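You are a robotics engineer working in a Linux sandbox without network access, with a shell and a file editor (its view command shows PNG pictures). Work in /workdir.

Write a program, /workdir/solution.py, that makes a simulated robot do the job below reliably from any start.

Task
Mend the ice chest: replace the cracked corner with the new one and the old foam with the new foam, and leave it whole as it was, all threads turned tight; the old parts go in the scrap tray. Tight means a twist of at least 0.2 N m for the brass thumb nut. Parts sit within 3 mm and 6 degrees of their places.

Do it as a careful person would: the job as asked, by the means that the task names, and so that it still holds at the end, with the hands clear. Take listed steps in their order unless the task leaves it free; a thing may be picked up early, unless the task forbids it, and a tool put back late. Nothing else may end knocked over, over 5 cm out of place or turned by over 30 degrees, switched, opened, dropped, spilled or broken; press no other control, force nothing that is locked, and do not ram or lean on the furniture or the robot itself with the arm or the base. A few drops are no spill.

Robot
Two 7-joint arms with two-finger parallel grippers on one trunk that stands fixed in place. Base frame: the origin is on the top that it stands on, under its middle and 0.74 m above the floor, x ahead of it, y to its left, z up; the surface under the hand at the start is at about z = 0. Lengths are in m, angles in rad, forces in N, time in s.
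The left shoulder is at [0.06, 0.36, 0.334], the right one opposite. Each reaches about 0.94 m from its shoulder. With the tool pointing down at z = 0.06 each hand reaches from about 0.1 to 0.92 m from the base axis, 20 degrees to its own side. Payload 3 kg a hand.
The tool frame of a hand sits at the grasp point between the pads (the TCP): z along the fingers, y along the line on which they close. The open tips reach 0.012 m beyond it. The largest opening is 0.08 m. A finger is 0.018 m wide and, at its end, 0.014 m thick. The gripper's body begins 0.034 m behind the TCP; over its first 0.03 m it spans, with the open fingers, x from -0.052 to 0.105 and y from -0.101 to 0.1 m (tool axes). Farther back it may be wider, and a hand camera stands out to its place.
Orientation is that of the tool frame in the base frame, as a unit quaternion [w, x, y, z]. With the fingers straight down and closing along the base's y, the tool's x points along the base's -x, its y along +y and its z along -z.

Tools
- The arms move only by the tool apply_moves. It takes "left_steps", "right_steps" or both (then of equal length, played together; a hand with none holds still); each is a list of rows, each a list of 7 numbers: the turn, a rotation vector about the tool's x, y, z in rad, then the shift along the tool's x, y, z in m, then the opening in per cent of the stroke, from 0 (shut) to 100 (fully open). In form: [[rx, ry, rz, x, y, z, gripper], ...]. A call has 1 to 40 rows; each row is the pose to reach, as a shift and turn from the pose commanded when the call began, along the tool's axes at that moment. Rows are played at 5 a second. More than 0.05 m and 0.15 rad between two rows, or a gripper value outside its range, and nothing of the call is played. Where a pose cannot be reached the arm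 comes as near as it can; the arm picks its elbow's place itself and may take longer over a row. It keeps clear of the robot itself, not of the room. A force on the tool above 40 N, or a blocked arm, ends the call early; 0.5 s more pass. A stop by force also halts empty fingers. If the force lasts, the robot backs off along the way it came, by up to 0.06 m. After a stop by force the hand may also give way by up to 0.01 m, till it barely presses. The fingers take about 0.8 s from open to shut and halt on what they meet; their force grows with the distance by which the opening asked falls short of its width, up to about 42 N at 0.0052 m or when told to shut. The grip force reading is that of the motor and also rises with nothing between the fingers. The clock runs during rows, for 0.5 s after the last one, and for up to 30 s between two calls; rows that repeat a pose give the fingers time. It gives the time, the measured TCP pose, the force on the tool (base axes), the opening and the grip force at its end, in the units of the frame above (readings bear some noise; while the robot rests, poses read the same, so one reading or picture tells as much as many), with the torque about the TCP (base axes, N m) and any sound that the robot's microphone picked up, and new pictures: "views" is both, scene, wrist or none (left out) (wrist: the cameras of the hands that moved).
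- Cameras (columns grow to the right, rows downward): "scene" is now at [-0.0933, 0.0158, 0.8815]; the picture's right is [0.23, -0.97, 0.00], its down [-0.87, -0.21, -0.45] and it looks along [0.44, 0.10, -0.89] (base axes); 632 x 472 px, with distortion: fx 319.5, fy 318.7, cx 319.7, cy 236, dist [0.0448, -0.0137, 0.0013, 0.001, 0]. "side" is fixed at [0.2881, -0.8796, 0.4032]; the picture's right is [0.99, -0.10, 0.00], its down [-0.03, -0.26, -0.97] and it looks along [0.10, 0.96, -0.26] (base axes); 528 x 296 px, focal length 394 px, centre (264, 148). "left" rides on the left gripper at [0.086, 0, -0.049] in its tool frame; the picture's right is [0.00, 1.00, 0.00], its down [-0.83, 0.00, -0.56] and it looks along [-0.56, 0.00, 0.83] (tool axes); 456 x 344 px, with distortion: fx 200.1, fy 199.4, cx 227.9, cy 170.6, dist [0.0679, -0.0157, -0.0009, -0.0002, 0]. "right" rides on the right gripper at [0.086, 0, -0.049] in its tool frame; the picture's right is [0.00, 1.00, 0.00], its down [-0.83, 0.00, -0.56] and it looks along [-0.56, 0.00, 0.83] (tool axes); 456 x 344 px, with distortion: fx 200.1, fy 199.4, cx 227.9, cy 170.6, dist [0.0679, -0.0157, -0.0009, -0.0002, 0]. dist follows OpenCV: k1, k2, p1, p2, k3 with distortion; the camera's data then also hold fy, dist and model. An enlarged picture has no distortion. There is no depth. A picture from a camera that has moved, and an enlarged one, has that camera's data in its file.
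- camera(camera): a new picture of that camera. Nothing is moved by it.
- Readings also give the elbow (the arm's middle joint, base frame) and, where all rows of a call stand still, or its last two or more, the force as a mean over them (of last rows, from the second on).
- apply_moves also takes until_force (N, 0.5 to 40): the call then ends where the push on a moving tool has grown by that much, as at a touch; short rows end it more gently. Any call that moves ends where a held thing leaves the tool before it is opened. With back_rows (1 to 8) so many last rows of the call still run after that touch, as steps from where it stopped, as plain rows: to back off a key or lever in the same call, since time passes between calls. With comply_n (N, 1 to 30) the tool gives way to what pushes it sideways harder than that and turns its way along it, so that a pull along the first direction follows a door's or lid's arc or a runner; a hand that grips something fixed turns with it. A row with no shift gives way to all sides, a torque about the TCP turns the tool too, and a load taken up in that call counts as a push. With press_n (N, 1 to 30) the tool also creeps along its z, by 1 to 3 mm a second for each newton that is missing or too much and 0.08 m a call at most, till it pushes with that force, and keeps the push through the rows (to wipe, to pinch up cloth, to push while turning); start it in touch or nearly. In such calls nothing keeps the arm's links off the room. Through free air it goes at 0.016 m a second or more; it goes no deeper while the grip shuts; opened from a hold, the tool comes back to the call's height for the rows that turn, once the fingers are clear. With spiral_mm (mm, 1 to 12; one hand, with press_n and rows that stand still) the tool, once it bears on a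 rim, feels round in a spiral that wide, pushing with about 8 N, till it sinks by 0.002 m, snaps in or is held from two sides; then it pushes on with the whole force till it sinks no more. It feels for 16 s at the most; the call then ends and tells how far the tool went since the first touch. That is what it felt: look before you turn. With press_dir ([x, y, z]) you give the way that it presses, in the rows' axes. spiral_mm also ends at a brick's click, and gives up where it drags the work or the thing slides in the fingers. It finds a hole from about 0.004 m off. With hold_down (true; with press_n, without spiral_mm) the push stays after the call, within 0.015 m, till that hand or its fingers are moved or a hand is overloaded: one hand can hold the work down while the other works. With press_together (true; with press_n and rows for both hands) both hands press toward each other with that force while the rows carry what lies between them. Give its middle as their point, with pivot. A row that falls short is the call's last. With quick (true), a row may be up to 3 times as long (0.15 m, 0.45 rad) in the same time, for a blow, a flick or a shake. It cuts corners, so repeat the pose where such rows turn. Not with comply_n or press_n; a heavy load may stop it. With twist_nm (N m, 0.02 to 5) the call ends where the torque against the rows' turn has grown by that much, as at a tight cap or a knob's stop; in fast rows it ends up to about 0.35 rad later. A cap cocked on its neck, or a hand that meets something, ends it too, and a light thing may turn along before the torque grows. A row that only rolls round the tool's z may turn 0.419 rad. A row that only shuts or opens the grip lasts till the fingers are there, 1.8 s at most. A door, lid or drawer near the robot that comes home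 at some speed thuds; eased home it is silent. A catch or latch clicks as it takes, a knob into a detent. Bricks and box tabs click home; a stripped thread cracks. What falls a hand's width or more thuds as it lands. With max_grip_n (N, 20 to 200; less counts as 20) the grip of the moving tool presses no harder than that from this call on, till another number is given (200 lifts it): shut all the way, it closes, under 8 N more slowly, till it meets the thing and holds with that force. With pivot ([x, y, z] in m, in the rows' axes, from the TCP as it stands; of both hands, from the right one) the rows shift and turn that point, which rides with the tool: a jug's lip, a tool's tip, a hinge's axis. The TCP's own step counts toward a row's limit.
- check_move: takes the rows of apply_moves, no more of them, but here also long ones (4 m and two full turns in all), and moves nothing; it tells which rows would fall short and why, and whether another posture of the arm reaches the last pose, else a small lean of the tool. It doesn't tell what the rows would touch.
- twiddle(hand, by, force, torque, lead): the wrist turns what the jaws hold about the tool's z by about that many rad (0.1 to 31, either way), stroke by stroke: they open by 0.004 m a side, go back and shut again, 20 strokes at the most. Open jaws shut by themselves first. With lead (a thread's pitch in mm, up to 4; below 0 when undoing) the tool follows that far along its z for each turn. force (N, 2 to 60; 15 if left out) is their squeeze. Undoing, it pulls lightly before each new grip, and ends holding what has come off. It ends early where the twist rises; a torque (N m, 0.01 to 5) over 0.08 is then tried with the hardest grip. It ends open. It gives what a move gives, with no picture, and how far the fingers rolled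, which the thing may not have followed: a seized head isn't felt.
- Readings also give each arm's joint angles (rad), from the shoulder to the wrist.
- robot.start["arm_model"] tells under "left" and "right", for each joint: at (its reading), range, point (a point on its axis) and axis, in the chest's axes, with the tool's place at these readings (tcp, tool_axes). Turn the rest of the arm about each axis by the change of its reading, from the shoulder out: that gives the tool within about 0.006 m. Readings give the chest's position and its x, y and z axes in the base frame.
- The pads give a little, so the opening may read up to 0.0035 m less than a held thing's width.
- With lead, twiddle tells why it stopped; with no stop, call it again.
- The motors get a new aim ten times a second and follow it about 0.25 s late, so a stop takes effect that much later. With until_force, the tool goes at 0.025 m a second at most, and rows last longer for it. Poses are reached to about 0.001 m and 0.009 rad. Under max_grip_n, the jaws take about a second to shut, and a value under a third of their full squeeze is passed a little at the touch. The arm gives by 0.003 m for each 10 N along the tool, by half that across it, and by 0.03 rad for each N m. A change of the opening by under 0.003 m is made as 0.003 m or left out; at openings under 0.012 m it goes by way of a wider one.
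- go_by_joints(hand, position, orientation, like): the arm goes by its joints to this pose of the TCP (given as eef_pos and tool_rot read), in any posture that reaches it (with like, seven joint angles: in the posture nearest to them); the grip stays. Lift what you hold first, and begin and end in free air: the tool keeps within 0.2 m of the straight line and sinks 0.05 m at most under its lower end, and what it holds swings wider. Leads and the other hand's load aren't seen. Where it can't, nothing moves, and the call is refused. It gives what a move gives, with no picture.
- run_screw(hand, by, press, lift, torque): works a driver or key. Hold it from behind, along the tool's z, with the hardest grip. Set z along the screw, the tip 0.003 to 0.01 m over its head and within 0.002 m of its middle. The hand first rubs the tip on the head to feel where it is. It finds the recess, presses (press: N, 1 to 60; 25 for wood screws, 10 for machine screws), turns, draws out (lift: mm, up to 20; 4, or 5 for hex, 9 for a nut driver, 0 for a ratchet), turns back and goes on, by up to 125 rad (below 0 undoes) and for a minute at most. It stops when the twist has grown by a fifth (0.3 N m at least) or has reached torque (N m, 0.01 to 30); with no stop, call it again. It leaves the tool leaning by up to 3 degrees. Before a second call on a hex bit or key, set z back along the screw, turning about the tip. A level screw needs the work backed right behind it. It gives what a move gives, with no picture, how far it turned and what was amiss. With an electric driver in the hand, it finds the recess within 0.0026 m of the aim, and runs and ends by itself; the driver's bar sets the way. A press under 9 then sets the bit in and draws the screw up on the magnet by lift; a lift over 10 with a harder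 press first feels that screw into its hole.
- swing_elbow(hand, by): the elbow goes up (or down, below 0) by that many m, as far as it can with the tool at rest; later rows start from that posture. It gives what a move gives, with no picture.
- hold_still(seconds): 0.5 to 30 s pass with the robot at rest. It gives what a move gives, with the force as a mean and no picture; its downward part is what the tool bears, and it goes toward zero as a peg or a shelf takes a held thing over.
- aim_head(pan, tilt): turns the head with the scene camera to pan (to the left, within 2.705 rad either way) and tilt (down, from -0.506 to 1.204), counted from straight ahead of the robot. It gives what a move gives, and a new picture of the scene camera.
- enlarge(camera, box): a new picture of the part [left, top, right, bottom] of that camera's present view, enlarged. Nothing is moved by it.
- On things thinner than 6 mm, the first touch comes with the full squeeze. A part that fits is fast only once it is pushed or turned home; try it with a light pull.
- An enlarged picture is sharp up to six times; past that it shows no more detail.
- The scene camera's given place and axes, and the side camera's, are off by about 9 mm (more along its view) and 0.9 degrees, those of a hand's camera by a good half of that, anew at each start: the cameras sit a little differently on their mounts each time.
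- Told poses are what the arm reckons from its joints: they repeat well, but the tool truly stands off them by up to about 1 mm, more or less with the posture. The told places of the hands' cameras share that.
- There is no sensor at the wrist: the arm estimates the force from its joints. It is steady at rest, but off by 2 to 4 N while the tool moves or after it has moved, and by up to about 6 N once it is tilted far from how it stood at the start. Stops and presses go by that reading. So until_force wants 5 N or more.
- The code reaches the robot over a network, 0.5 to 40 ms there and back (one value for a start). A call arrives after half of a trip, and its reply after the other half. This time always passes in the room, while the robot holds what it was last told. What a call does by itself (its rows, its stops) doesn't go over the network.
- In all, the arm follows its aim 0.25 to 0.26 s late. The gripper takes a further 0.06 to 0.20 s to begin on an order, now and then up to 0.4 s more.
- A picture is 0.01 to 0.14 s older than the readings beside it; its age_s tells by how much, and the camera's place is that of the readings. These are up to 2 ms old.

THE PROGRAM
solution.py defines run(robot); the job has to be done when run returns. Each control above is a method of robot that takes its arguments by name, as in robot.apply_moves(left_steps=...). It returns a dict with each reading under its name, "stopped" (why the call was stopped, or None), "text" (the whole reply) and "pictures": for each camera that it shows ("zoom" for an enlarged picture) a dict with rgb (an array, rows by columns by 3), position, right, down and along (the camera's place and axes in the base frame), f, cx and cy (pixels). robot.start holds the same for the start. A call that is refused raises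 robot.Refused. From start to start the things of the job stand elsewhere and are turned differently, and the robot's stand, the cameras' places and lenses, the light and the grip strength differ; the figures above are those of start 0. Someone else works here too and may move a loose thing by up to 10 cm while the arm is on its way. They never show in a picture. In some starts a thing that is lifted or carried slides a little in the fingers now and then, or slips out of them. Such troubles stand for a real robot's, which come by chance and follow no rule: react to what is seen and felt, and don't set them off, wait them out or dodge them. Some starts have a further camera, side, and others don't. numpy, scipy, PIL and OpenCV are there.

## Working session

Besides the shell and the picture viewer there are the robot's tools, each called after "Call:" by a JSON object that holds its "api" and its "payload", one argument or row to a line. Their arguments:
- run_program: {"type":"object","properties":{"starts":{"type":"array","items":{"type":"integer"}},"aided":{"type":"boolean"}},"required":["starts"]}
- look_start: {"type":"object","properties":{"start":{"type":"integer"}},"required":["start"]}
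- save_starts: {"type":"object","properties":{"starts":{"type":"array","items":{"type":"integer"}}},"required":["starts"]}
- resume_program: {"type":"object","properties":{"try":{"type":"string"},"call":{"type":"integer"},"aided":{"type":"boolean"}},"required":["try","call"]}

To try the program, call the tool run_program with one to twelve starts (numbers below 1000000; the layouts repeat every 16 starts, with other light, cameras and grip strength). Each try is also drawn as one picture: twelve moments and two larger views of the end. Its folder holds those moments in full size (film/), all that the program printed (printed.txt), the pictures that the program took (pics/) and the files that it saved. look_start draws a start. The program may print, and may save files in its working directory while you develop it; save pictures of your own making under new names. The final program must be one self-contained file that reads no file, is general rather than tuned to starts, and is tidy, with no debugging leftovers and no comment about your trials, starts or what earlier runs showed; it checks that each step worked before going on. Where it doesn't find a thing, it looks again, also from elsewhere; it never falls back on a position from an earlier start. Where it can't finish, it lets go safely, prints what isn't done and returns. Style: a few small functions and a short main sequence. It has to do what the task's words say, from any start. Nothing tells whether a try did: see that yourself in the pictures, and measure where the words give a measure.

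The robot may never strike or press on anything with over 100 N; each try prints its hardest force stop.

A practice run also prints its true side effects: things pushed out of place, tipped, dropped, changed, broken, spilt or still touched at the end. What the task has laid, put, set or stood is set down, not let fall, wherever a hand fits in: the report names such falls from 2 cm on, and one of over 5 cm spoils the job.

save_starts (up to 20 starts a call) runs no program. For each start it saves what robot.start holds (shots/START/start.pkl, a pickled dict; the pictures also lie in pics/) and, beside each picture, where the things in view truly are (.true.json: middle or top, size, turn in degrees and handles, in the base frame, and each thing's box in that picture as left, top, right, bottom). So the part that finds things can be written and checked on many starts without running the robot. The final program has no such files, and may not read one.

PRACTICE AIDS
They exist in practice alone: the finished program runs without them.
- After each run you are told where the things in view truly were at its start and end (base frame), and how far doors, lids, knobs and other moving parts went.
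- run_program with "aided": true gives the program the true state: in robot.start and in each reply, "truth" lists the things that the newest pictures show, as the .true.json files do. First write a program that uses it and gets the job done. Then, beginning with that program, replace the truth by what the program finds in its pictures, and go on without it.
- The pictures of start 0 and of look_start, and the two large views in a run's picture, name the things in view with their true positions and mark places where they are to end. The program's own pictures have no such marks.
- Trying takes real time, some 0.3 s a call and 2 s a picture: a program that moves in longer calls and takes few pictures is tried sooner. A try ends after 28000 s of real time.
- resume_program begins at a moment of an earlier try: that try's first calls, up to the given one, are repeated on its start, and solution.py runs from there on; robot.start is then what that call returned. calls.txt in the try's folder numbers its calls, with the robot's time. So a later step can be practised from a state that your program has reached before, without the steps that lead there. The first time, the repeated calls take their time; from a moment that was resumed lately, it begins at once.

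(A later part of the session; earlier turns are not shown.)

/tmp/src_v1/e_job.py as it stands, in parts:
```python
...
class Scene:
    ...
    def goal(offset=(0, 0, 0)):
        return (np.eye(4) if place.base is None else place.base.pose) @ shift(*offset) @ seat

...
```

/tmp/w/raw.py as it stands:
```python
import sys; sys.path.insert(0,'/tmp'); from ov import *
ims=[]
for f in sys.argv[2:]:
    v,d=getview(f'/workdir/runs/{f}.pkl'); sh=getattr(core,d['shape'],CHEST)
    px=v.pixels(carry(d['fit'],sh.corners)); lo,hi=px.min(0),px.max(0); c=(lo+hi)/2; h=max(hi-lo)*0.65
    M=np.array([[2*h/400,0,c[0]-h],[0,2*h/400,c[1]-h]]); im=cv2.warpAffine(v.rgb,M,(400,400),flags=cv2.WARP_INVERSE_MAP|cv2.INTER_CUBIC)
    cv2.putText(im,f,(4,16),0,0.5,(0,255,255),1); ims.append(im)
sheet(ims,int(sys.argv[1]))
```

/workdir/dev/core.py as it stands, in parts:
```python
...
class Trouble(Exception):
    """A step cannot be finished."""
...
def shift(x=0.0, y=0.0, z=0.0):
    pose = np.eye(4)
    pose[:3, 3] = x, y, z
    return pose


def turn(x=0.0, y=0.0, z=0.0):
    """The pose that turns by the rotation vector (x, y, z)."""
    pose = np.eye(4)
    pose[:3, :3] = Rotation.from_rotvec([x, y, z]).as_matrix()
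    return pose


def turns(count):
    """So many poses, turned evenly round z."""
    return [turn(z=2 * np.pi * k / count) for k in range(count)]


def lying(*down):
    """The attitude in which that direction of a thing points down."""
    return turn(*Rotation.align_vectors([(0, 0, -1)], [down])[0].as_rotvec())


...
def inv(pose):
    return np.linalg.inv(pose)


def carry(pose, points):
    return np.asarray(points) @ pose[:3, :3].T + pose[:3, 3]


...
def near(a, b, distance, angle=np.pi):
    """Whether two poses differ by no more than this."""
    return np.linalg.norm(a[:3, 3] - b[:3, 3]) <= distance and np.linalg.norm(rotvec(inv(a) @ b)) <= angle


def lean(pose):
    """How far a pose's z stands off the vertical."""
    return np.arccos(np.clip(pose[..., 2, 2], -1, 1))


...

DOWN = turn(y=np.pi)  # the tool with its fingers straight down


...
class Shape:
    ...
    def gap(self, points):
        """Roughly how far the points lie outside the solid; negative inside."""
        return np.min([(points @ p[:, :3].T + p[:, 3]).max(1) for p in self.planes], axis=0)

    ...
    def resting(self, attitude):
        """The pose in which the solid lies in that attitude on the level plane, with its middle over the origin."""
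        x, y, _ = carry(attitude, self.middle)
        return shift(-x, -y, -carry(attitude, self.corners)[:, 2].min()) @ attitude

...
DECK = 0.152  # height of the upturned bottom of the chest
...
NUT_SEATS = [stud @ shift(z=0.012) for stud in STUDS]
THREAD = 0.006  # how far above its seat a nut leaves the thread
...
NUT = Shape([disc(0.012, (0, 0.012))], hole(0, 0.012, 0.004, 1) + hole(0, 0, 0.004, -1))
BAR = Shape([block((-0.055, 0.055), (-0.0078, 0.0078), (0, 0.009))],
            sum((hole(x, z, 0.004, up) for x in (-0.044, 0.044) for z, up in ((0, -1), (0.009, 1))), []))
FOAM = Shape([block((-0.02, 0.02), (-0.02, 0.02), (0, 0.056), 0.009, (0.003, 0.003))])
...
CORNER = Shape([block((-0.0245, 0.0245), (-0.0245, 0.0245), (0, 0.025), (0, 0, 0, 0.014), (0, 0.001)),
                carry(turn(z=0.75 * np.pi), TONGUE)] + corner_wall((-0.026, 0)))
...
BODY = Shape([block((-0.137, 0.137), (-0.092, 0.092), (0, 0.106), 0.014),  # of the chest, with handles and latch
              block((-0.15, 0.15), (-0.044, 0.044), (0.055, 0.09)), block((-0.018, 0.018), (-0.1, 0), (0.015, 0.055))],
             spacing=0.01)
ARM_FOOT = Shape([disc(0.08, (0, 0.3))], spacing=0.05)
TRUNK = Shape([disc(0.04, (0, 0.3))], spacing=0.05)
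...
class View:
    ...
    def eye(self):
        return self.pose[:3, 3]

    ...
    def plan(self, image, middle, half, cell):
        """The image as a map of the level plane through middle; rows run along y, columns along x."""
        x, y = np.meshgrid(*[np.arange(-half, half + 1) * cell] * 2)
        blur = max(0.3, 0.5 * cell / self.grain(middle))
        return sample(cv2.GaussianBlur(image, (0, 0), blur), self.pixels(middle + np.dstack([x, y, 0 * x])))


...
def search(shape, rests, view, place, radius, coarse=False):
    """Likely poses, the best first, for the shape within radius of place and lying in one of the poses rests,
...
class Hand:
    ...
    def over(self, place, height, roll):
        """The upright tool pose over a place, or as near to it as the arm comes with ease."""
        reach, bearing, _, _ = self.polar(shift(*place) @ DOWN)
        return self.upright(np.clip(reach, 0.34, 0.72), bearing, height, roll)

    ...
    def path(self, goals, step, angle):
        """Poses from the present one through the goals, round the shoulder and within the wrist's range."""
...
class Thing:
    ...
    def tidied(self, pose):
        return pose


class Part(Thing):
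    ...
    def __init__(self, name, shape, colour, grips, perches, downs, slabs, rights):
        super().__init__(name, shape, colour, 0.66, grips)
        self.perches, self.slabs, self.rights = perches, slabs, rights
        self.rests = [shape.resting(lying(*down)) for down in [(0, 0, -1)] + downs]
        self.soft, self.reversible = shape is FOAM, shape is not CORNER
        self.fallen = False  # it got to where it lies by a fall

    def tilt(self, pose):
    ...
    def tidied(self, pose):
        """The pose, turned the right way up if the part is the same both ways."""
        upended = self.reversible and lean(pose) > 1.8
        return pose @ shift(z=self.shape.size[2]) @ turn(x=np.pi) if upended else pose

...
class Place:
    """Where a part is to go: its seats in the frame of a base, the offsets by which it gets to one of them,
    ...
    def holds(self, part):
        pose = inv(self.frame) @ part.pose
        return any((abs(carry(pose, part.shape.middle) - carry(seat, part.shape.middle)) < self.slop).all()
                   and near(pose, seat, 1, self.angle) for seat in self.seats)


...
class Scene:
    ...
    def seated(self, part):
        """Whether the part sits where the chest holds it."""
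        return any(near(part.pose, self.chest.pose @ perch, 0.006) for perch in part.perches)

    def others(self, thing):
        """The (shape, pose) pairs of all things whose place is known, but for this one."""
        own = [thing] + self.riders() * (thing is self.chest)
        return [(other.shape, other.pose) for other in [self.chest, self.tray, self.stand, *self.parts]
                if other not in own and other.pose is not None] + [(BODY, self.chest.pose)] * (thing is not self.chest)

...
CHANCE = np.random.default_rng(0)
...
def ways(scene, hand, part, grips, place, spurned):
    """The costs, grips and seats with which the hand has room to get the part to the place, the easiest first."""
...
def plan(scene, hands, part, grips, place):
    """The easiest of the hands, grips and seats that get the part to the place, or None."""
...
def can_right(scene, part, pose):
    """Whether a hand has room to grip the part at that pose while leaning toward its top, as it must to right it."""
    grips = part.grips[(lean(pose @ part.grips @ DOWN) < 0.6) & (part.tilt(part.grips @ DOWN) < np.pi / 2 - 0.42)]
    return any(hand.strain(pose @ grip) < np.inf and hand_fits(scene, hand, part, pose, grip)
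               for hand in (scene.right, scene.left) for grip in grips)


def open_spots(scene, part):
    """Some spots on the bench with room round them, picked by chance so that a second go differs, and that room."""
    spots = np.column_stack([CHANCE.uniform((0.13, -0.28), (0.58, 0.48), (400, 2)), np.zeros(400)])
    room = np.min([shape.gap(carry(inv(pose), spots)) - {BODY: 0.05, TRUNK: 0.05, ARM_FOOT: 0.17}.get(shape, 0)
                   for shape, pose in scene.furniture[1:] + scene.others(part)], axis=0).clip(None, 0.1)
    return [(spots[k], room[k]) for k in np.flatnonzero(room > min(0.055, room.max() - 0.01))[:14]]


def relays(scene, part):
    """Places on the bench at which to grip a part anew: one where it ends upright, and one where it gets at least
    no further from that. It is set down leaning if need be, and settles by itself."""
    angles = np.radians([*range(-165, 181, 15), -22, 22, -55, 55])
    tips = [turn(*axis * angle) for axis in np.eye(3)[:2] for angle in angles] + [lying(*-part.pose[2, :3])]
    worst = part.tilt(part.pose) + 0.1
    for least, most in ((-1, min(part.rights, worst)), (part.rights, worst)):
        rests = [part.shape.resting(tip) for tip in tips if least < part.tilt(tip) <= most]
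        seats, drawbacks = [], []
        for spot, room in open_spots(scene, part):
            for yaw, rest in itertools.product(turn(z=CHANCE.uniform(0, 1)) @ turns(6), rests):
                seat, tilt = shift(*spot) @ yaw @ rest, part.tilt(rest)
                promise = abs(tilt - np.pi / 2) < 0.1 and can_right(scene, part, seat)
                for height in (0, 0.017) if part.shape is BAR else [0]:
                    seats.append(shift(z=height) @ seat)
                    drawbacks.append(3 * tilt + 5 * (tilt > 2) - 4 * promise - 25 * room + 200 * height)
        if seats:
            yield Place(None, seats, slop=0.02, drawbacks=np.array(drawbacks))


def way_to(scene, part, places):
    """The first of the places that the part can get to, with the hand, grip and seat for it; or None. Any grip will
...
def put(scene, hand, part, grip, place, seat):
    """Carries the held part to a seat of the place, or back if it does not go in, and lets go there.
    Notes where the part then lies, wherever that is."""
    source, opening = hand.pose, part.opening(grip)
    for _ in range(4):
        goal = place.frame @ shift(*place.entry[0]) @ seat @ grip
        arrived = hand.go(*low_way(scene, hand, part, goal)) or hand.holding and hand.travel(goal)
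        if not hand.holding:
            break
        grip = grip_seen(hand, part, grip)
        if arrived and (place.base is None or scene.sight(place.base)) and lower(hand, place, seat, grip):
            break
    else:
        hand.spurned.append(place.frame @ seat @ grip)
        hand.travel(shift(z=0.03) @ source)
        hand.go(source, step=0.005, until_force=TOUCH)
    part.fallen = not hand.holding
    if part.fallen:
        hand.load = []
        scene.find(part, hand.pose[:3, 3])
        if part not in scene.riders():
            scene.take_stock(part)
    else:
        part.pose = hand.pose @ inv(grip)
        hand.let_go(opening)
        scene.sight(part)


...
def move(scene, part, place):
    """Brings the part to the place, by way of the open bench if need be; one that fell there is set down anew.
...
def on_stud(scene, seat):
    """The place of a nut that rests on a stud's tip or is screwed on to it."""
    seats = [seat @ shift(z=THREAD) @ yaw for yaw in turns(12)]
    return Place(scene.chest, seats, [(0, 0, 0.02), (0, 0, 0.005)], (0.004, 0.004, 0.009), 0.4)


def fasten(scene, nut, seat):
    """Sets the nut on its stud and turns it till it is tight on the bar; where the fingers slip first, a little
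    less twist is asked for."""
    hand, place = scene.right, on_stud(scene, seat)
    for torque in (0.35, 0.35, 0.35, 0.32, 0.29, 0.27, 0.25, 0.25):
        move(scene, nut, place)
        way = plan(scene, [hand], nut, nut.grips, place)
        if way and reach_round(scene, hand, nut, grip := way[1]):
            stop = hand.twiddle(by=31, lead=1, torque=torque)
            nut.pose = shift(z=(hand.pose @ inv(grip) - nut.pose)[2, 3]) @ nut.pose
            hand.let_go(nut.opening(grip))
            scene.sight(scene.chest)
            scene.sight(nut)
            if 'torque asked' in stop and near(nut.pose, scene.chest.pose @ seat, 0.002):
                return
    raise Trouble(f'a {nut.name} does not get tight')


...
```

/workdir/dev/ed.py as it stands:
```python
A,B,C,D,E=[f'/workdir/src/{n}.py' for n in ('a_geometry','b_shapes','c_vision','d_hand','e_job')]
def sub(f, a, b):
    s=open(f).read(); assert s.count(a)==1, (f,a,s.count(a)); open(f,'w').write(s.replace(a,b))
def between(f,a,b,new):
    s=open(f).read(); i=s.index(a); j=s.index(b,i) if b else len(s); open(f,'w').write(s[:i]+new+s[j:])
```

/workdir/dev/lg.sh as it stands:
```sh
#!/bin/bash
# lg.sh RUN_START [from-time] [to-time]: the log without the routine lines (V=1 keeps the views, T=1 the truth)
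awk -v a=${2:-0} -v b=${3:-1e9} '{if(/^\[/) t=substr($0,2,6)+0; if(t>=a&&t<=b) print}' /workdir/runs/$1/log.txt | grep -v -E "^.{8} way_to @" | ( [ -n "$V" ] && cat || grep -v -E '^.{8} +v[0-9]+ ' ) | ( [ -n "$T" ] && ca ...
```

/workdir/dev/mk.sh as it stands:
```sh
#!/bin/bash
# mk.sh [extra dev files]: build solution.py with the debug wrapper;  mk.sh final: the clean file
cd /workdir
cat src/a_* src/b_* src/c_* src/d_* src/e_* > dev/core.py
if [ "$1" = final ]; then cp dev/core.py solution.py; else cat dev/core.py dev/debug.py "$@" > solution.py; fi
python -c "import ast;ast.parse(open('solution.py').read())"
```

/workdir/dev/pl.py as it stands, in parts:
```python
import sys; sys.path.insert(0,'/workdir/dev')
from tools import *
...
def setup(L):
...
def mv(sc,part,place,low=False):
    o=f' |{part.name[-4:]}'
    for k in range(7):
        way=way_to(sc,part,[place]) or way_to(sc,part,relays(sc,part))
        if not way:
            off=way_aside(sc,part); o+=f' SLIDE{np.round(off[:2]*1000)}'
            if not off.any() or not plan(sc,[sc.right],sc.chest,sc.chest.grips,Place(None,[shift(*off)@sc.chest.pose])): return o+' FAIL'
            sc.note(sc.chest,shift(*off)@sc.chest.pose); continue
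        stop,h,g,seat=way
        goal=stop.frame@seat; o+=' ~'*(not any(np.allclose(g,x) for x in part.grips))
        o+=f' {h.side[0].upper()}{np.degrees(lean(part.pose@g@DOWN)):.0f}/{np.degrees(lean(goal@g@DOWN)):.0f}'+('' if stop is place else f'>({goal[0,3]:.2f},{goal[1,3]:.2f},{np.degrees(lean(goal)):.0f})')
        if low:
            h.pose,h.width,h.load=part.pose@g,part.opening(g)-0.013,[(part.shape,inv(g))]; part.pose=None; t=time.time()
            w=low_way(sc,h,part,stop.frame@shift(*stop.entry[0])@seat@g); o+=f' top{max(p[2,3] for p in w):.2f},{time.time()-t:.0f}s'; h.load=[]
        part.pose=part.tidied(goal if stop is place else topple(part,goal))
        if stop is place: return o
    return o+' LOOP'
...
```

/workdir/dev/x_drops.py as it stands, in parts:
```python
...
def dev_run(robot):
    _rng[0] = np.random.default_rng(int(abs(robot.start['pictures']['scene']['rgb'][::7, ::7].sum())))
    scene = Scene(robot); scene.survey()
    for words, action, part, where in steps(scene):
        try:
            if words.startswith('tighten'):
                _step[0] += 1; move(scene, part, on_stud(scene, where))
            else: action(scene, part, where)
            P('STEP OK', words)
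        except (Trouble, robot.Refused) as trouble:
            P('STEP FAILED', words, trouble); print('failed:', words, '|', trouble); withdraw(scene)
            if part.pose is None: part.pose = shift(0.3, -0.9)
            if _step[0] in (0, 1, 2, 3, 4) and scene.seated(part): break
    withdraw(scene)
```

```bash
cd /workdir; grep -E "truth clamp bar" runs/015_start196/log.txt | awk '{print $1,$2,$NF}' | tr '\n' ';' | cut -c1-1500; echo; grep -E " v[0-9]+ BAR cr 0.[7-9]" runs/015_start196/log.txt | sed -E 's/ cr.*//' | uniq | tr '\n' ';'
```

```text
[ 1.1] 0;[ 119.2] 0;[ 180.8] 0;[ 255.0] 0;[ 321.1] 0;[ 386.1] 0;[ 459.3] 0;[ 502.8] 0;[ 584.0] 0;[ 586.1] 180;[1164.1] truth 180;[1165.7] truth 180;[1167.4] truth 180;

[ 578.4]    v44 BAR;[ 586.1]    v47 BAR;[ 591.8]    v49 BAR;
```

```bash
cd /workdir; python /tmp/w/raw.py 4 015_start196/v{044,047,049,112,113,116} $(grep -E " v[0-9]+ FOAM cr 0.[89]" runs/015_start192/log.txt | sed -E 's/.* v([0-9]+) .*/\1/' | uniq | tail -2 | awk '{printf "015_start192/v%03d ", $1}')
```

```text
(no output)
```

View /tmp/a.png

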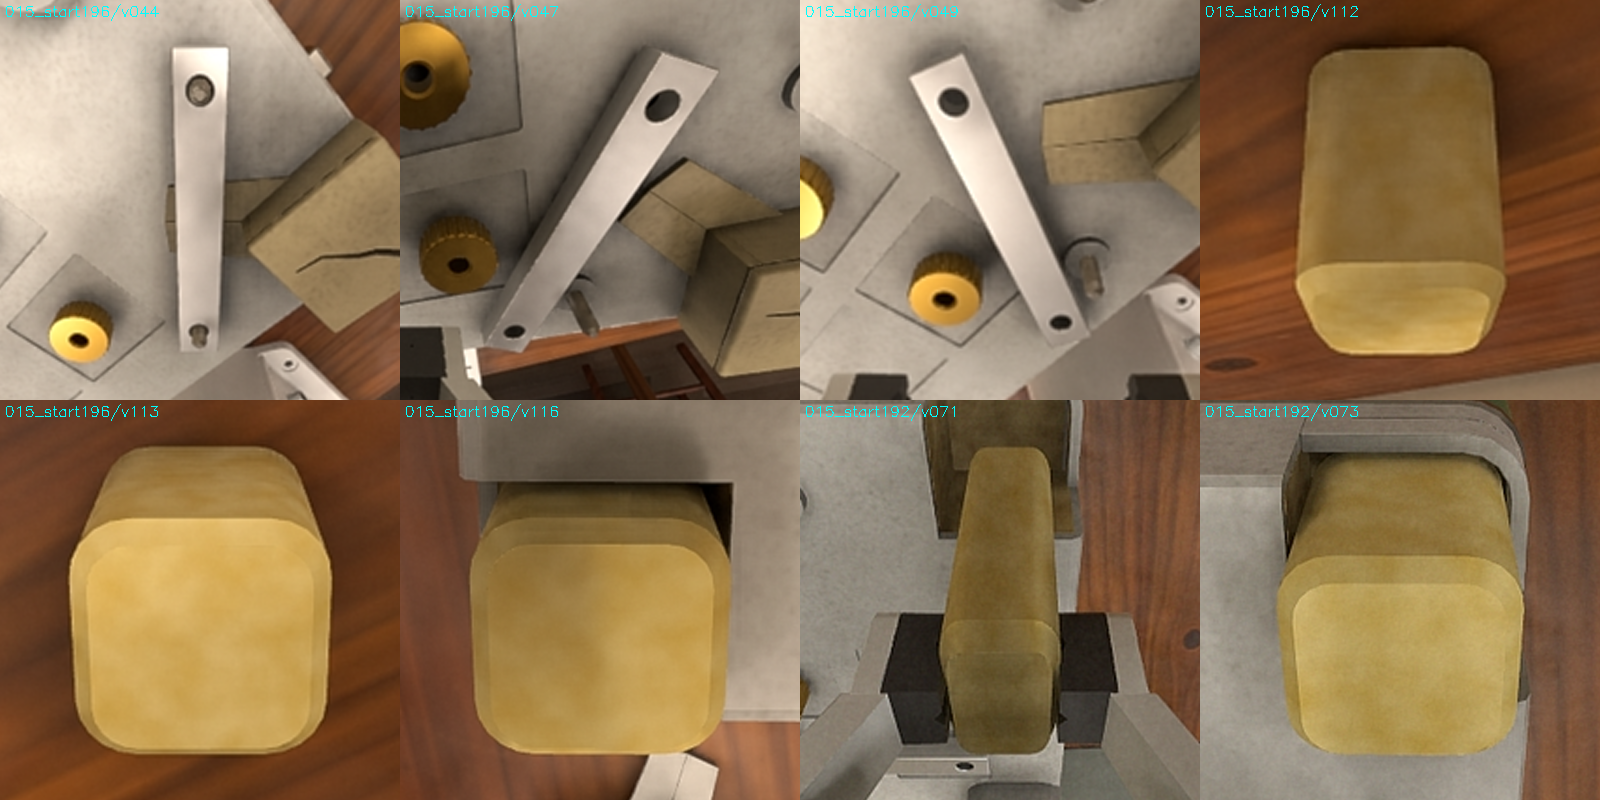

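```bash
cd /workdir; cat > /tmp/w/nutz.py <<'EOF'
import re,glob,numpy as np
S=np.array([[43.9,-61.1],[106.1,1.1]])
rows=[]
for f in sorted(glob.glob('/workdir/runs/01[1-5]_*/log.txt')):
    part=None; tr=None
    for l in open(f):
        if 'move ====' in l: part='nut' in l
        m=re.search(r'truth brass thumb nut \S+ \S+ (\S+) \S+ (\d+)',l)
        if m: tr=(float(m[1]),int(m[2]))
        m=re.search(r'put -> .*chest: \(([^)]*)\) y\S+ l(\S+)',l)
        if m and part:
            p=np.array(eval(m[1])); d=np.linalg.norm(S-p[:2],axis=1).min()
            if d<8: rows.append((f[14:-8],l[1:7],round(d,1),p[2],float(m[2]),tr))
print(len(rows)); 
ok=[r for r in rows if r[2]<1.5 and abs(r[3]-170)<1.5]; print('plain',len(ok),'max d',max(r[2] for r in ok),'z',min(r[3] for r in ok),max(r[3] for r in ok))
for r in rows:
    if r not in ok: print(r)
EOF
python /tmp/w/nutz.py; W=230 dev/lg.sh 013_start176 | grep -E "twiddle|fasten" | tail -7
```

```text
61
plain 37 max d 1.3 z 169.2 170.7
('013_start179', ' 747.0', np.float64(1.5), np.float64(169.8), 0.5, (0.158, 0))
('013_start179', ' 947.6', np.float64(1.8), np.float64(169.7), 0.1, (0.176, 0))
('015_start192', '1121.6', np.float64(0.6), np.float64(164.1), 1.0, (0.17, 180))
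('015_start197', '1424.8', np.float64(1.4), np.float64(152.0), 0.0, (0.161, 180))
('015_start197', '1436.4', np.float64(0.5), np.float64(154.8), 0.6, (0.161, 180))
('015_start197', '1454.5', np.float64(1.7), np.float64(152.0), 0.0, (0.161, 180))
('015_start197', '1471.9', np.float64(1.9), np.float64(152.0), 0.0, (0.161, 180))
('015_start197', '1489.5', np.float64(1.9), np.float64(152.0), 0.0, (0.161, 180))
('015_start197', '1506.7', np.float64(1.4), np.float64(152.0), 0.0, (0.175, 179))
('015_start197', '1526.1', np.float64(1.7), np.float64(152.0), 0.0, (0.161, 180))
('015_start200', ' 903.5', np.float64(1.9), np.float64(152.0), 0.0, (0.161, 180))
('015_start200', ' 920.8', np.float64(1.3), np.float64(152.0), 0.0, (0.181, 179))
('015_start200', ' 937.9', np.float64(1.7), np.float64(152.0), 0.0, (0.196, 180))
('015_start200', ' 956.8', np.float64(0.7), np.float64(156.4), 1.6, (0.161, 180))
('015_start200', ' 972.9', np.float64(3.4), np.float64(153.9), 7.6, (0.161, 180))
('015_start200', ' 991.4', np.float64(2.1), np.float64(152.0), 0.0, (0.161, 180))
('015_start200', '1011.3', np.float64(1.7), np.float64(152.0), 0.0, (0.161, 180))
('015_start200', '1031.8', np.float64(1.2), np.float64(152.0), 0.0, (0.161, 180))
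('015_start200', '1049.2', np.float64(1.9), np.float64(152.0), 0.0, (0.161, 180))
('015_start200', '1066.4', np.float64(0.4), np.float64(156.1), 1.6, (0.176, 180))
('015_start200', '1082.1', np.float64(0.2), np.float64(155.9), 1.4, (0.161, 180))
('015_start200', '1098.0', np.float64(1.9), np.float64(152.0), 0.0, (0.176, 179))
('015_start204', '2048.3', np.float64(0.4), np.float64(164.3), 1.3, (0.17, 180))
('015_start205', ' 275.0', np.float64(1.6), np.float64(170.0), 0.0, (0.176, 0))
[ 808.8] #217 twiddle 31 None 18.5 7 [0.3402, 0.1789, 0.1789] [0.23, -0.12, 0.03] 0.0374
[ 850.0] #228 twiddle 31 the twist at the wrist rose to the torque asked for 3.334 4 [0.3395, 0.1795, 0.1787] [0.18, -0.1, 0.13] 0.0376
[ 852.7] fasten -> ==== (338.7,180.1,164.2) y-91.8 l0.4 | chest: (43.6,-61.6,164.2) y3.6 l0.4 cpu6
[ 939.6] #253 twiddle 31 None 18.5 7 [0.395, 0.111, 0.1813] [0.18, -0.06, 0.05] 0.0381
[1018.0] #264 twiddle 31 None 18.5 7 [0.396, 0.1112, 0.1782] [0.18, -0.22, 0.08] 0.0374
[1046.7] #275 twiddle 31 the twist at the wrist rose to the torque asked for 1.1 3 [0.3961, 0.1115, 0.1787] [0.03, -0.12, 0.06] 0.0376
[1049.1] fasten -> ==== (395.3,111.6,164.2) y-89.1 l0.2 | chest: (105.8,0.6,164.2) y6.4 l0.2 cpu6
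```

```bash
cd /workdir; cat > /tmp/w/e4.py <<'EOF'
import sys; sys.path.insert(0,'/workdir/dev')
from ed import *
sub(A,"""DOWN = turn(y=np.pi)  # the tool with its fingers straight down
""","""UP = np.array([0.0, 0.0, 1.0])
DOWN = turn(y=np.pi)  # the tool with its fingers straight down
""")
sub(E,"""        self.soft, self.reversible = shape is FOAM, shape is not CORNER
        self.fallen = False  # it got to where it lies by a fall
""","""        self.soft, self.reversible = shape is FOAM, shape in (BAR, FOAM)
        self.fallen = False  # it got to where it lies by a fall
        self.top = UP  # where its top is thought to point
""")
sub(E,'''        """The pose, turned the right way up if the part is the same both ways."""
        upended = self.reversible and lean(pose) > 1.8
''','''        """The pose, turned over if the part looks the same both ways up and its top would point the wrong way."""
        upended = self.shape is not CORNER and pose[:3, 2] @ self.top < -0.2
''')
sub(E,"""        return any(near(part.pose, self.chest.pose @ perch, 0.006) for perch in part.perches)
""","""        return lean(part.pose) < 1 and any(near(part.pose, self.chest.pose @ perch, 0.006) for perch in part.perches)
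""")
sub(E,"(0, 0.017) if part.shape is BAR else [0]","(0, 0.017) if part.shape in (BAR, NUT) else [0]")
sub(E,"""    part.fallen = not hand.holding
    if part.fallen:
""","""    part.fallen = not hand.holding
    part.top = UP if part.fallen or part.reversible else (hand.pose @ inv(grip))[:3, 2]
    if part.fallen:
""")
between(E,"def fasten(","        way = plan(scene, [hand], nut",'''def start_nut(scene, nut, seat):
    """Sets the nut on its stud, unless it is there. It takes the thread only one way up: if it slides down the stud,
    it is turned over."""
    place = on_stud(scene, seat)
    for _ in range(6):
        if place.holds(nut):
            return
        move(scene, nut, place)
        if nut.pose[2, 3] < seat[2, 3] + THREAD / 2:
            nut.top = -UP
            nut.pose = nut.tidied(nut.pose)
    raise Trouble(f'a {nut.name} does not take the thread')


def fasten(scene, nut, seat):
    """Sets the nut on its stud and turns it till it is tight on the bar; where the fingers slip first, a little
    less twist is asked for."""
    hand, place = scene.right, on_stud(scene, seat)
    for torque in (0.35, 0.35, 0.35, 0.32, 0.29, 0.27, 0.25, 0.25):
        start_nut(scene, nut, seat)
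''')
sub('/workdir/dev/pl.py',"part.pose=part.tidied(goal if","part.top=UP if part.reversible else goal[:3,2]; part.pose=part.tidied(goal if")
sub('/workdir/dev/x_drops.py',"_step[0] += 1; move(scene, part, on_stud(scene, where))","_step[0] += 1; start_nut(scene, part, where)")
EOF
python /tmp/w/e4.py && dev/mk.sh && cat > dev/flip.py <<'EOF'
from pl import *
for L in map(int,sys.argv[1:]):
    for k in (0,1):
        sc=setup(L); sc.new_corner.pose=sc.old_corner.pose; sc.new_foam.pose=sc.old_foam.pose
        sc.old_corner.pose=sc.tray.pose@shift(0.05,0,0.004)@sc.old_corner.rests[1]; sc.old_foam.pose=sc.tray.pose@shift(-0.05,0,0.004)
        if k==0: sc.nuts[1].pose=sc.chest.pose@shift(0.005,0.03,DECK)
        nut=sc.nuts[k]; nut.top=-UP; nut.pose=nut.tidied(nut.pose); t=time.time()
        print(L,k,mv(sc,nut,on_stud(sc,NUT_SEATS[k])),f'{time.time()-t:.0f}s',flush=True)
EOF
cd dev; export OMP_NUM_THREADS=1; (timeout 500 python flip.py 0 2 4 6 8 10 12 14 > /tmp/p0.txt 2>&1 & timeout 500 python flip.py 1 3 5 7 9 11 13 15 > /tmp/p1.txt 2>&1; wait; cat /tmp/p0.txt /tmp/p1.txt)
```

```text
0 0  | nut ~ R30/45>(0.19,0.01,105) ~ R15/30>(0.21,-0.03,45) R0/0 6s
0 1  | nut ~ R45/30>(0.19,-0.02,105) ~ R15/30>(0.20,-0.03,45) R0/0 6s
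2 0  | nut ~ R45/30>(0.57,0.33,105) ~ L30/15>(0.57,0.35,45) L0/0 6s
2 1  | nut ~ L45/30>(0.48,0.31,105) ~ L15/30>(0.45,0.33,45) R0/0 6s
4 0  | nut ~ R30/17>(0.54,0.31,135) ~ R15/16>(0.52,0.25,150) ~ R15/15>(0.54,0.30,150) ~ R15/16>(0.56,0.30,150) ~ R15/15>(0.58,0.23,150) ~ R15/15>(0.57,0.31,150) ~ R15/15>(0.56,0.29,150) LOOP 17s
4 1  | nut ~ R30/45>(0.20,-0.04,105) ~ R0/45>(0.19,-0.05,45) R0/0 6s
6 0  | nut ~ R45/30>(0.16,-0.04,105) ~ R15/30>(0.18,-0.07,45) R0/0 6s
6 1  | nut ~ R45/30>(0.18,-0.06,105) ~ R0/45>(0.17,-0.05,45) R0/0 6s
8 0  | nut ~ R30/15>(0.51,0.20,135) ~ R15/15>(0.57,0.26,150) ~ R15/60>(0.45,0.10,105) ~ L15/60>(0.54,0.24,45) R0/0 10s
8 1  | nut ~ R45/30>(0.51,0.19,105) ~ R0/45>(0.45,0.05,45) L0/0 6s
10 0  | nut ~ R15/30>(0.20,-0.01,135) ~ R30/15>(0.17,0.03,135) ~ R15/30>(0.20,0.03,135) ~ R15/60>(0.25,0.05,105) ~ R15/30>(0.21,0.02,45) R0/0 12s
10 1  | nut ~ R45/30>(0.19,0.01,105) ~ R15/30>(0.21,0.00,45) R0/0 5s
12 0  | nut ~ R45/30>(0.43,0.02,105) ~ L23/24>(0.54,0.40,45) L0/0>(0.57,0.39,0) L0/0>(0.57,0.40,0) L0/0>(0.57,0.43,0) L0/0>(0.58,0.39,0) L0/0>(0.54,0.45,0) LOOP 7s
12 1  | nut ~ R45/30>(0.43,0.03,105) ~ R17/36>(0.56,0.30,45) ~ L15/15>(0.57,0.41,0) L0/0 8s
14 0  | nut ~ R45/30>(0.54,0.32,105) ~ L17/28>(0.58,0.36,45) L0/0 7s
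14 1  | nut ~ R30/45>(0.14,-0.06,105) ~ R0/45>(0.18,-0.07,45) R0/0 7s
1 0  | nut ~ R45/30>(0.45,0.25,105) ~ R30/15>(0.46,0.22,45) R0/0 6s
1 1  | nut ~ R45/30>(0.46,0.33,105) ~ L30/15>(0.50,0.31,45) L0/0 6s
3 0  | nut ~ L30/45>(0.57,0.23,105) ~ L0/45>(0.57,0.27,45) L0/0 6s
3 1  | nut ~ R45/30>(0.57,0.16,105) ~ L0/45>(0.56,0.24,45) R0/0 6s
5 0  | nut ~ R30/45>(0.16,-0.05,105) ~ L0/45>(0.47,0.46,45) L0/0 6s
5 1  | nut ~ R45/30>(0.18,-0.07,105) ~ L23/25>(0.52,0.43,45) L0/0 7s
7 0  | nut ~ R45/30>(0.16,-0.04,105) ~ L0/45>(0.49,0.47,45) L0/0 6s
7 1  | nut ~ R30/45>(0.19,-0.05,105) ~ R0/45>(0.22,-0.07,45) R0/0 6s
9 0  | nut ~ R15/16>(0.56,0.29,150) ~ L15/60>(0.57,0.30,105) ~ L0/45>(0.57,0.31,45) L0/0 7s
9 1  | nut ~ R45/30>(0.17,-0.04,105) ~ R0/45>(0.18,-0.04,45) R0/0 6s
11 0  | nut ~ R45/30>(0.18,-0.06,105) ~ R0/45>(0.17,-0.05,45) R0/0 6s
11 1  | nut ~ R45/30>(0.21,-0.07,105) ~ R0/45>(0.17,-0.06,45) R0/0 6s
13 0  | nut ~ R30/45>(0.23,-0.08,105) ~ L0/45>(0.17,-0.04,45) R0/0 7s
13 1  | nut ~ R30/45>(0.18,-0.04,105) ~ L0/45>(0.55,0.30,45) L0/0 6s
15 0  | nut ~ R45/30>(0.42,0.09,105) ~ R15/30>(0.47,0.15,45) R0/0 5s
15 1  | nut ~ L45/30>(0.47,0.11,105) ~ R30/15>(0.48,0.11,45) R0/0 6s
```

```bash
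cd /workdir; cat > /tmp/w/e5.py <<'EOF'
import sys; sys.path.insert(0,'/workdir/dev')
from ed import *
between(E,"def open_spots(","def way_to(",'''def open_spots(scene, part):
    """Some spots on the bench, picked by chance so that a second go differs, and what speaks for each: room round it,
    and that both hands reach it."""
    spots = np.column_stack([CHANCE.uniform((0.13, -0.28), (0.58, 0.48), (600, 2)), np.zeros(600)])
    room = np.min([shape.gap(carry(inv(pose), spots)) - {BODY: 0.05, TRUNK: 0.05, ARM_FOOT: 0.17}.get(shape, 0)
                   for shape, pose in scene.furniture[1:] + scene.others(part)], axis=0).clip(None, 0.1)
    shared = np.all([np.hypot(*(spots[:, :2] - hand.shoulder).T) < 0.76 for hand in (scene.left, scene.right)], axis=0)
    roomy = room > min(0.055, room.max() - 0.01)
    return [(spots[k], 25 * room[k] + 3 * shared[k]) for kind in (shared, ~shared)
            for k in np.flatnonzero(roomy & kind)[:7]]


def relays(scene, part):
    """Places on the bench at which to grip a part anew: where it ends upright, else on its side, else at least no
    further from upright than it is. It is set down leaning if need be, and settles by itself."""
    angles = np.radians([*range(-165, 181, 15), -22, 22, -55, 55])
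    tips = [turn(*axis * angle) for axis in np.eye(3)[:2] for angle in angles] + [lying(*-part.pose[2, :3])]
    tips = [tip for tip in tips if part.tilt(tip) < part.tilt(part.pose) + 0.1]
    for least, most in ((-1, part.rights), (part.rights, 1.9), (1.9, 4)):
        rests = [part.shape.resting(tip) for tip in tips if least < part.tilt(tip) <= most]
        seats, drawbacks = [], []
        for spot, merit in open_spots(scene, part):
            for yaw, rest in itertools.product(turn(z=CHANCE.uniform(0, 1)) @ turns(6), rests):
                seat, tilt = shift(*spot) @ yaw @ rest, part.tilt(rest)
                promise = abs(tilt - np.pi / 2) < 0.1 and can_right(scene, part, seat)
                for height in (0, 0.017) if part.shape in (BAR, NUT) else [0]:
                    seats.append(shift(z=height) @ seat)
                    drawbacks.append(3 * tilt - 4 * promise - merit + 200 * height)
        if seats:
            yield Place(None, seats, slop=0.02, drawbacks=np.array(drawbacks))


''')
EOF
python /tmp/w/e5.py && dev/mk.sh; cd dev; export OMP_NUM_THREADS=1; (timeout 500 python flip.py 0 2 4 6 8 10 12 14 > /tmp/p0.txt 2>&1 & timeout 500 python flip.py 1 3 5 7 9 11 13 15 > /tmp/p1.txt 2>&1; wait; cat /tmp/p0.txt /tmp/p1.txt | sed -E 's/\([-0-9.]+,[-0-9.]+,/(/g')
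(timeout 280 python drops.py 1 60 "[0,2,5,6]" > /tmp/p0.txt 2>&1 & timeout 280 python drops.py 2 60 "[5,6,6,7,8]" > /tmp/p1.txt 2>&1; wait; cat /tmp/p0.txt /tmp/p1.txt | grep -E "FAIL|LOOP|>.*>.*>|Error"; cat /tmp/p0.txt /tmp/p1.txt | wc -l)
```

```text
0 0  | nut ~ R30/45>(105) ~ R15/30>(45) R0/0 3s
0 1  | nut ~ R45/30>(105) ~ R15/30>(45) R0/0 4s
2 0  | nut ~ R45/30>(105) ~ R0/45>(45) R0/0 5s
2 1  | nut ~ R45/30>(105) ~ L0/45>(45) L0/0 4s
4 0  | nut ~ R46/30>(105) ~ R15/30>(45) R0/0 4s
4 1  | nut ~ R30/45>(105) ~ R0/45>(45) R0/0 4s
6 0  | nut ~ R30/45>(105) ~ R30/15>(45) R0/0 5s
6 1  | nut ~ R45/30>(105) ~ R0/45>(45) R0/0 4s
8 0  | nut ~ L15/60>(105) ~ R0/45>(45) ~ R15/15>(0) R0/0 5s
8 1  | nut ~ R45/30>(105) ~ L30/15>(45) R0/0 4s
10 0  | nut ~ R15/30>(135) ~ L15/60>(105) ~ R0/45>(45) R0/0 6s
10 1  | nut ~ R45/30>(105) ~ R0/45>(45) R0/0 3s
12 0  | nut ~ R45/30>(105) ~ L0/45>(45) R0/0 4s
12 1  | nut ~ R45/30>(105) ~ R0/45>(45) R0/0 4s
14 0  | nut ~ R30/45>(105) ~ R15/30>(45) R0/0 3s
14 1  | nut ~ R30/45>(105) ~ R15/45>(30) R0/0 4s
1 0  | nut ~ R45/30>(105) ~ R0/45>(45) R0/0 4s
1 1  | nut ~ R45/30>(105) ~ R15/30>(45) R0/0 5s
3 0  | nut ~ L30/45>(105) ~ L0/45>(45) L0/0 4s
3 1  | nut ~ R45/30>(105) ~ L0/45>(45) ~ R15/15>(0) L0/0 5s
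5 0  | nut ~ R30/45>(105) ~ R0/45>(45) R0/0 4s
5 1  | nut ~ R45/30>(105) ~ R0/45>(45) R0/0 4s
7 0  | nut ~ R30/45>(105) ~ R0/45>(45) R0/0 4s
7 1  | nut ~ R45/30>(105) ~ R0/45>(45) R0/0 4s
9 0  | nut ~ L45/33>(105) ~ L15/30>(45) R0/0 4s
9 1  | nut ~ R30/45>(105) ~ R0/45>(45) R0/0 4s
11 0  | nut ~ R45/30>(105) ~ R0/45>(45) R0/0 4s
11 1  | nut ~ R30/45>(105) ~ R15/30>(45) R0/0 4s
13 0  | nut ~ R45/30>(105) ~ R15/30>(45) R0/0 4s
13 1  | nut ~ R45/30>(105) ~ R0/45>(45) R0/0 4s
15 0  | nut ~ R45/30>(105) ~ R30/15>(45) R0/0 3s
15 1  | nut ~ L45/30>(105) ~ R15/30>(45) R0/0 4s
L1 step2 rest0 (0.07,0.15,0.000) gap 0.029  | bar SLIDE[111. -46.] SLIDE[ 21. -21.] SLIDE[0. 0.] FAIL 2s
L13 step6 rest5 (0.29,-0.12,0.000) gap 0.129  |rner ~ L15/60>(0.20,-0.04,105) L60/60>(0.50,0.40,90) L30/38>(0.22,-0.04,22) R23/0 7s
L10 step0 rest1 (0.12,0.27,0.000) gap 0.072  | nut SLIDE[90.  0.] SLIDE[0. 0.] FAIL 3s
L4 step2 rest0 (0.17,0.29,0.000) gap 0.021  | bar SLIDE[120.   0.] SLIDE[30.  0.] SLIDE[0. 0.] FAIL 1s
L13 step6 rest5 (0.19,-0.20,0.000) gap 0.248  |rner ~ R45/30>(0.16,-0.06,105) ~ R0/0>(0.18,0.01,90) L45/23>(0.20,-0.08,22) R23/0 6s
L7 step6 rest5 (0.17,0.10,0.000) gap 0.050  |rner ~ R46/33>(0.17,-0.06,105) L60/60>(0.49,0.45,90) L30/38>(0.17,-0.03,22) R23/0 6s
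L0 step7 rest0 (0.27,0.22,0.000) gap 0.037  | bar SLIDE[28. 11.] SLIDE[0. 0.] FAIL 1s
L3 step7 rest0 (0.18,0.29,0.000) gap 0.036  | bar SLIDE[  46. -111.] SLIDE[0. 0.] FAIL 1s
120
```

```bash
cd /workdir; dev/mk.sh dev/x_drops.py; awk 'length>120' dev/core.py; python -m pyflakes dev/core.py 2>/dev/null | head; cp -r src /tmp/src_v40
```

```text
(no output)
```

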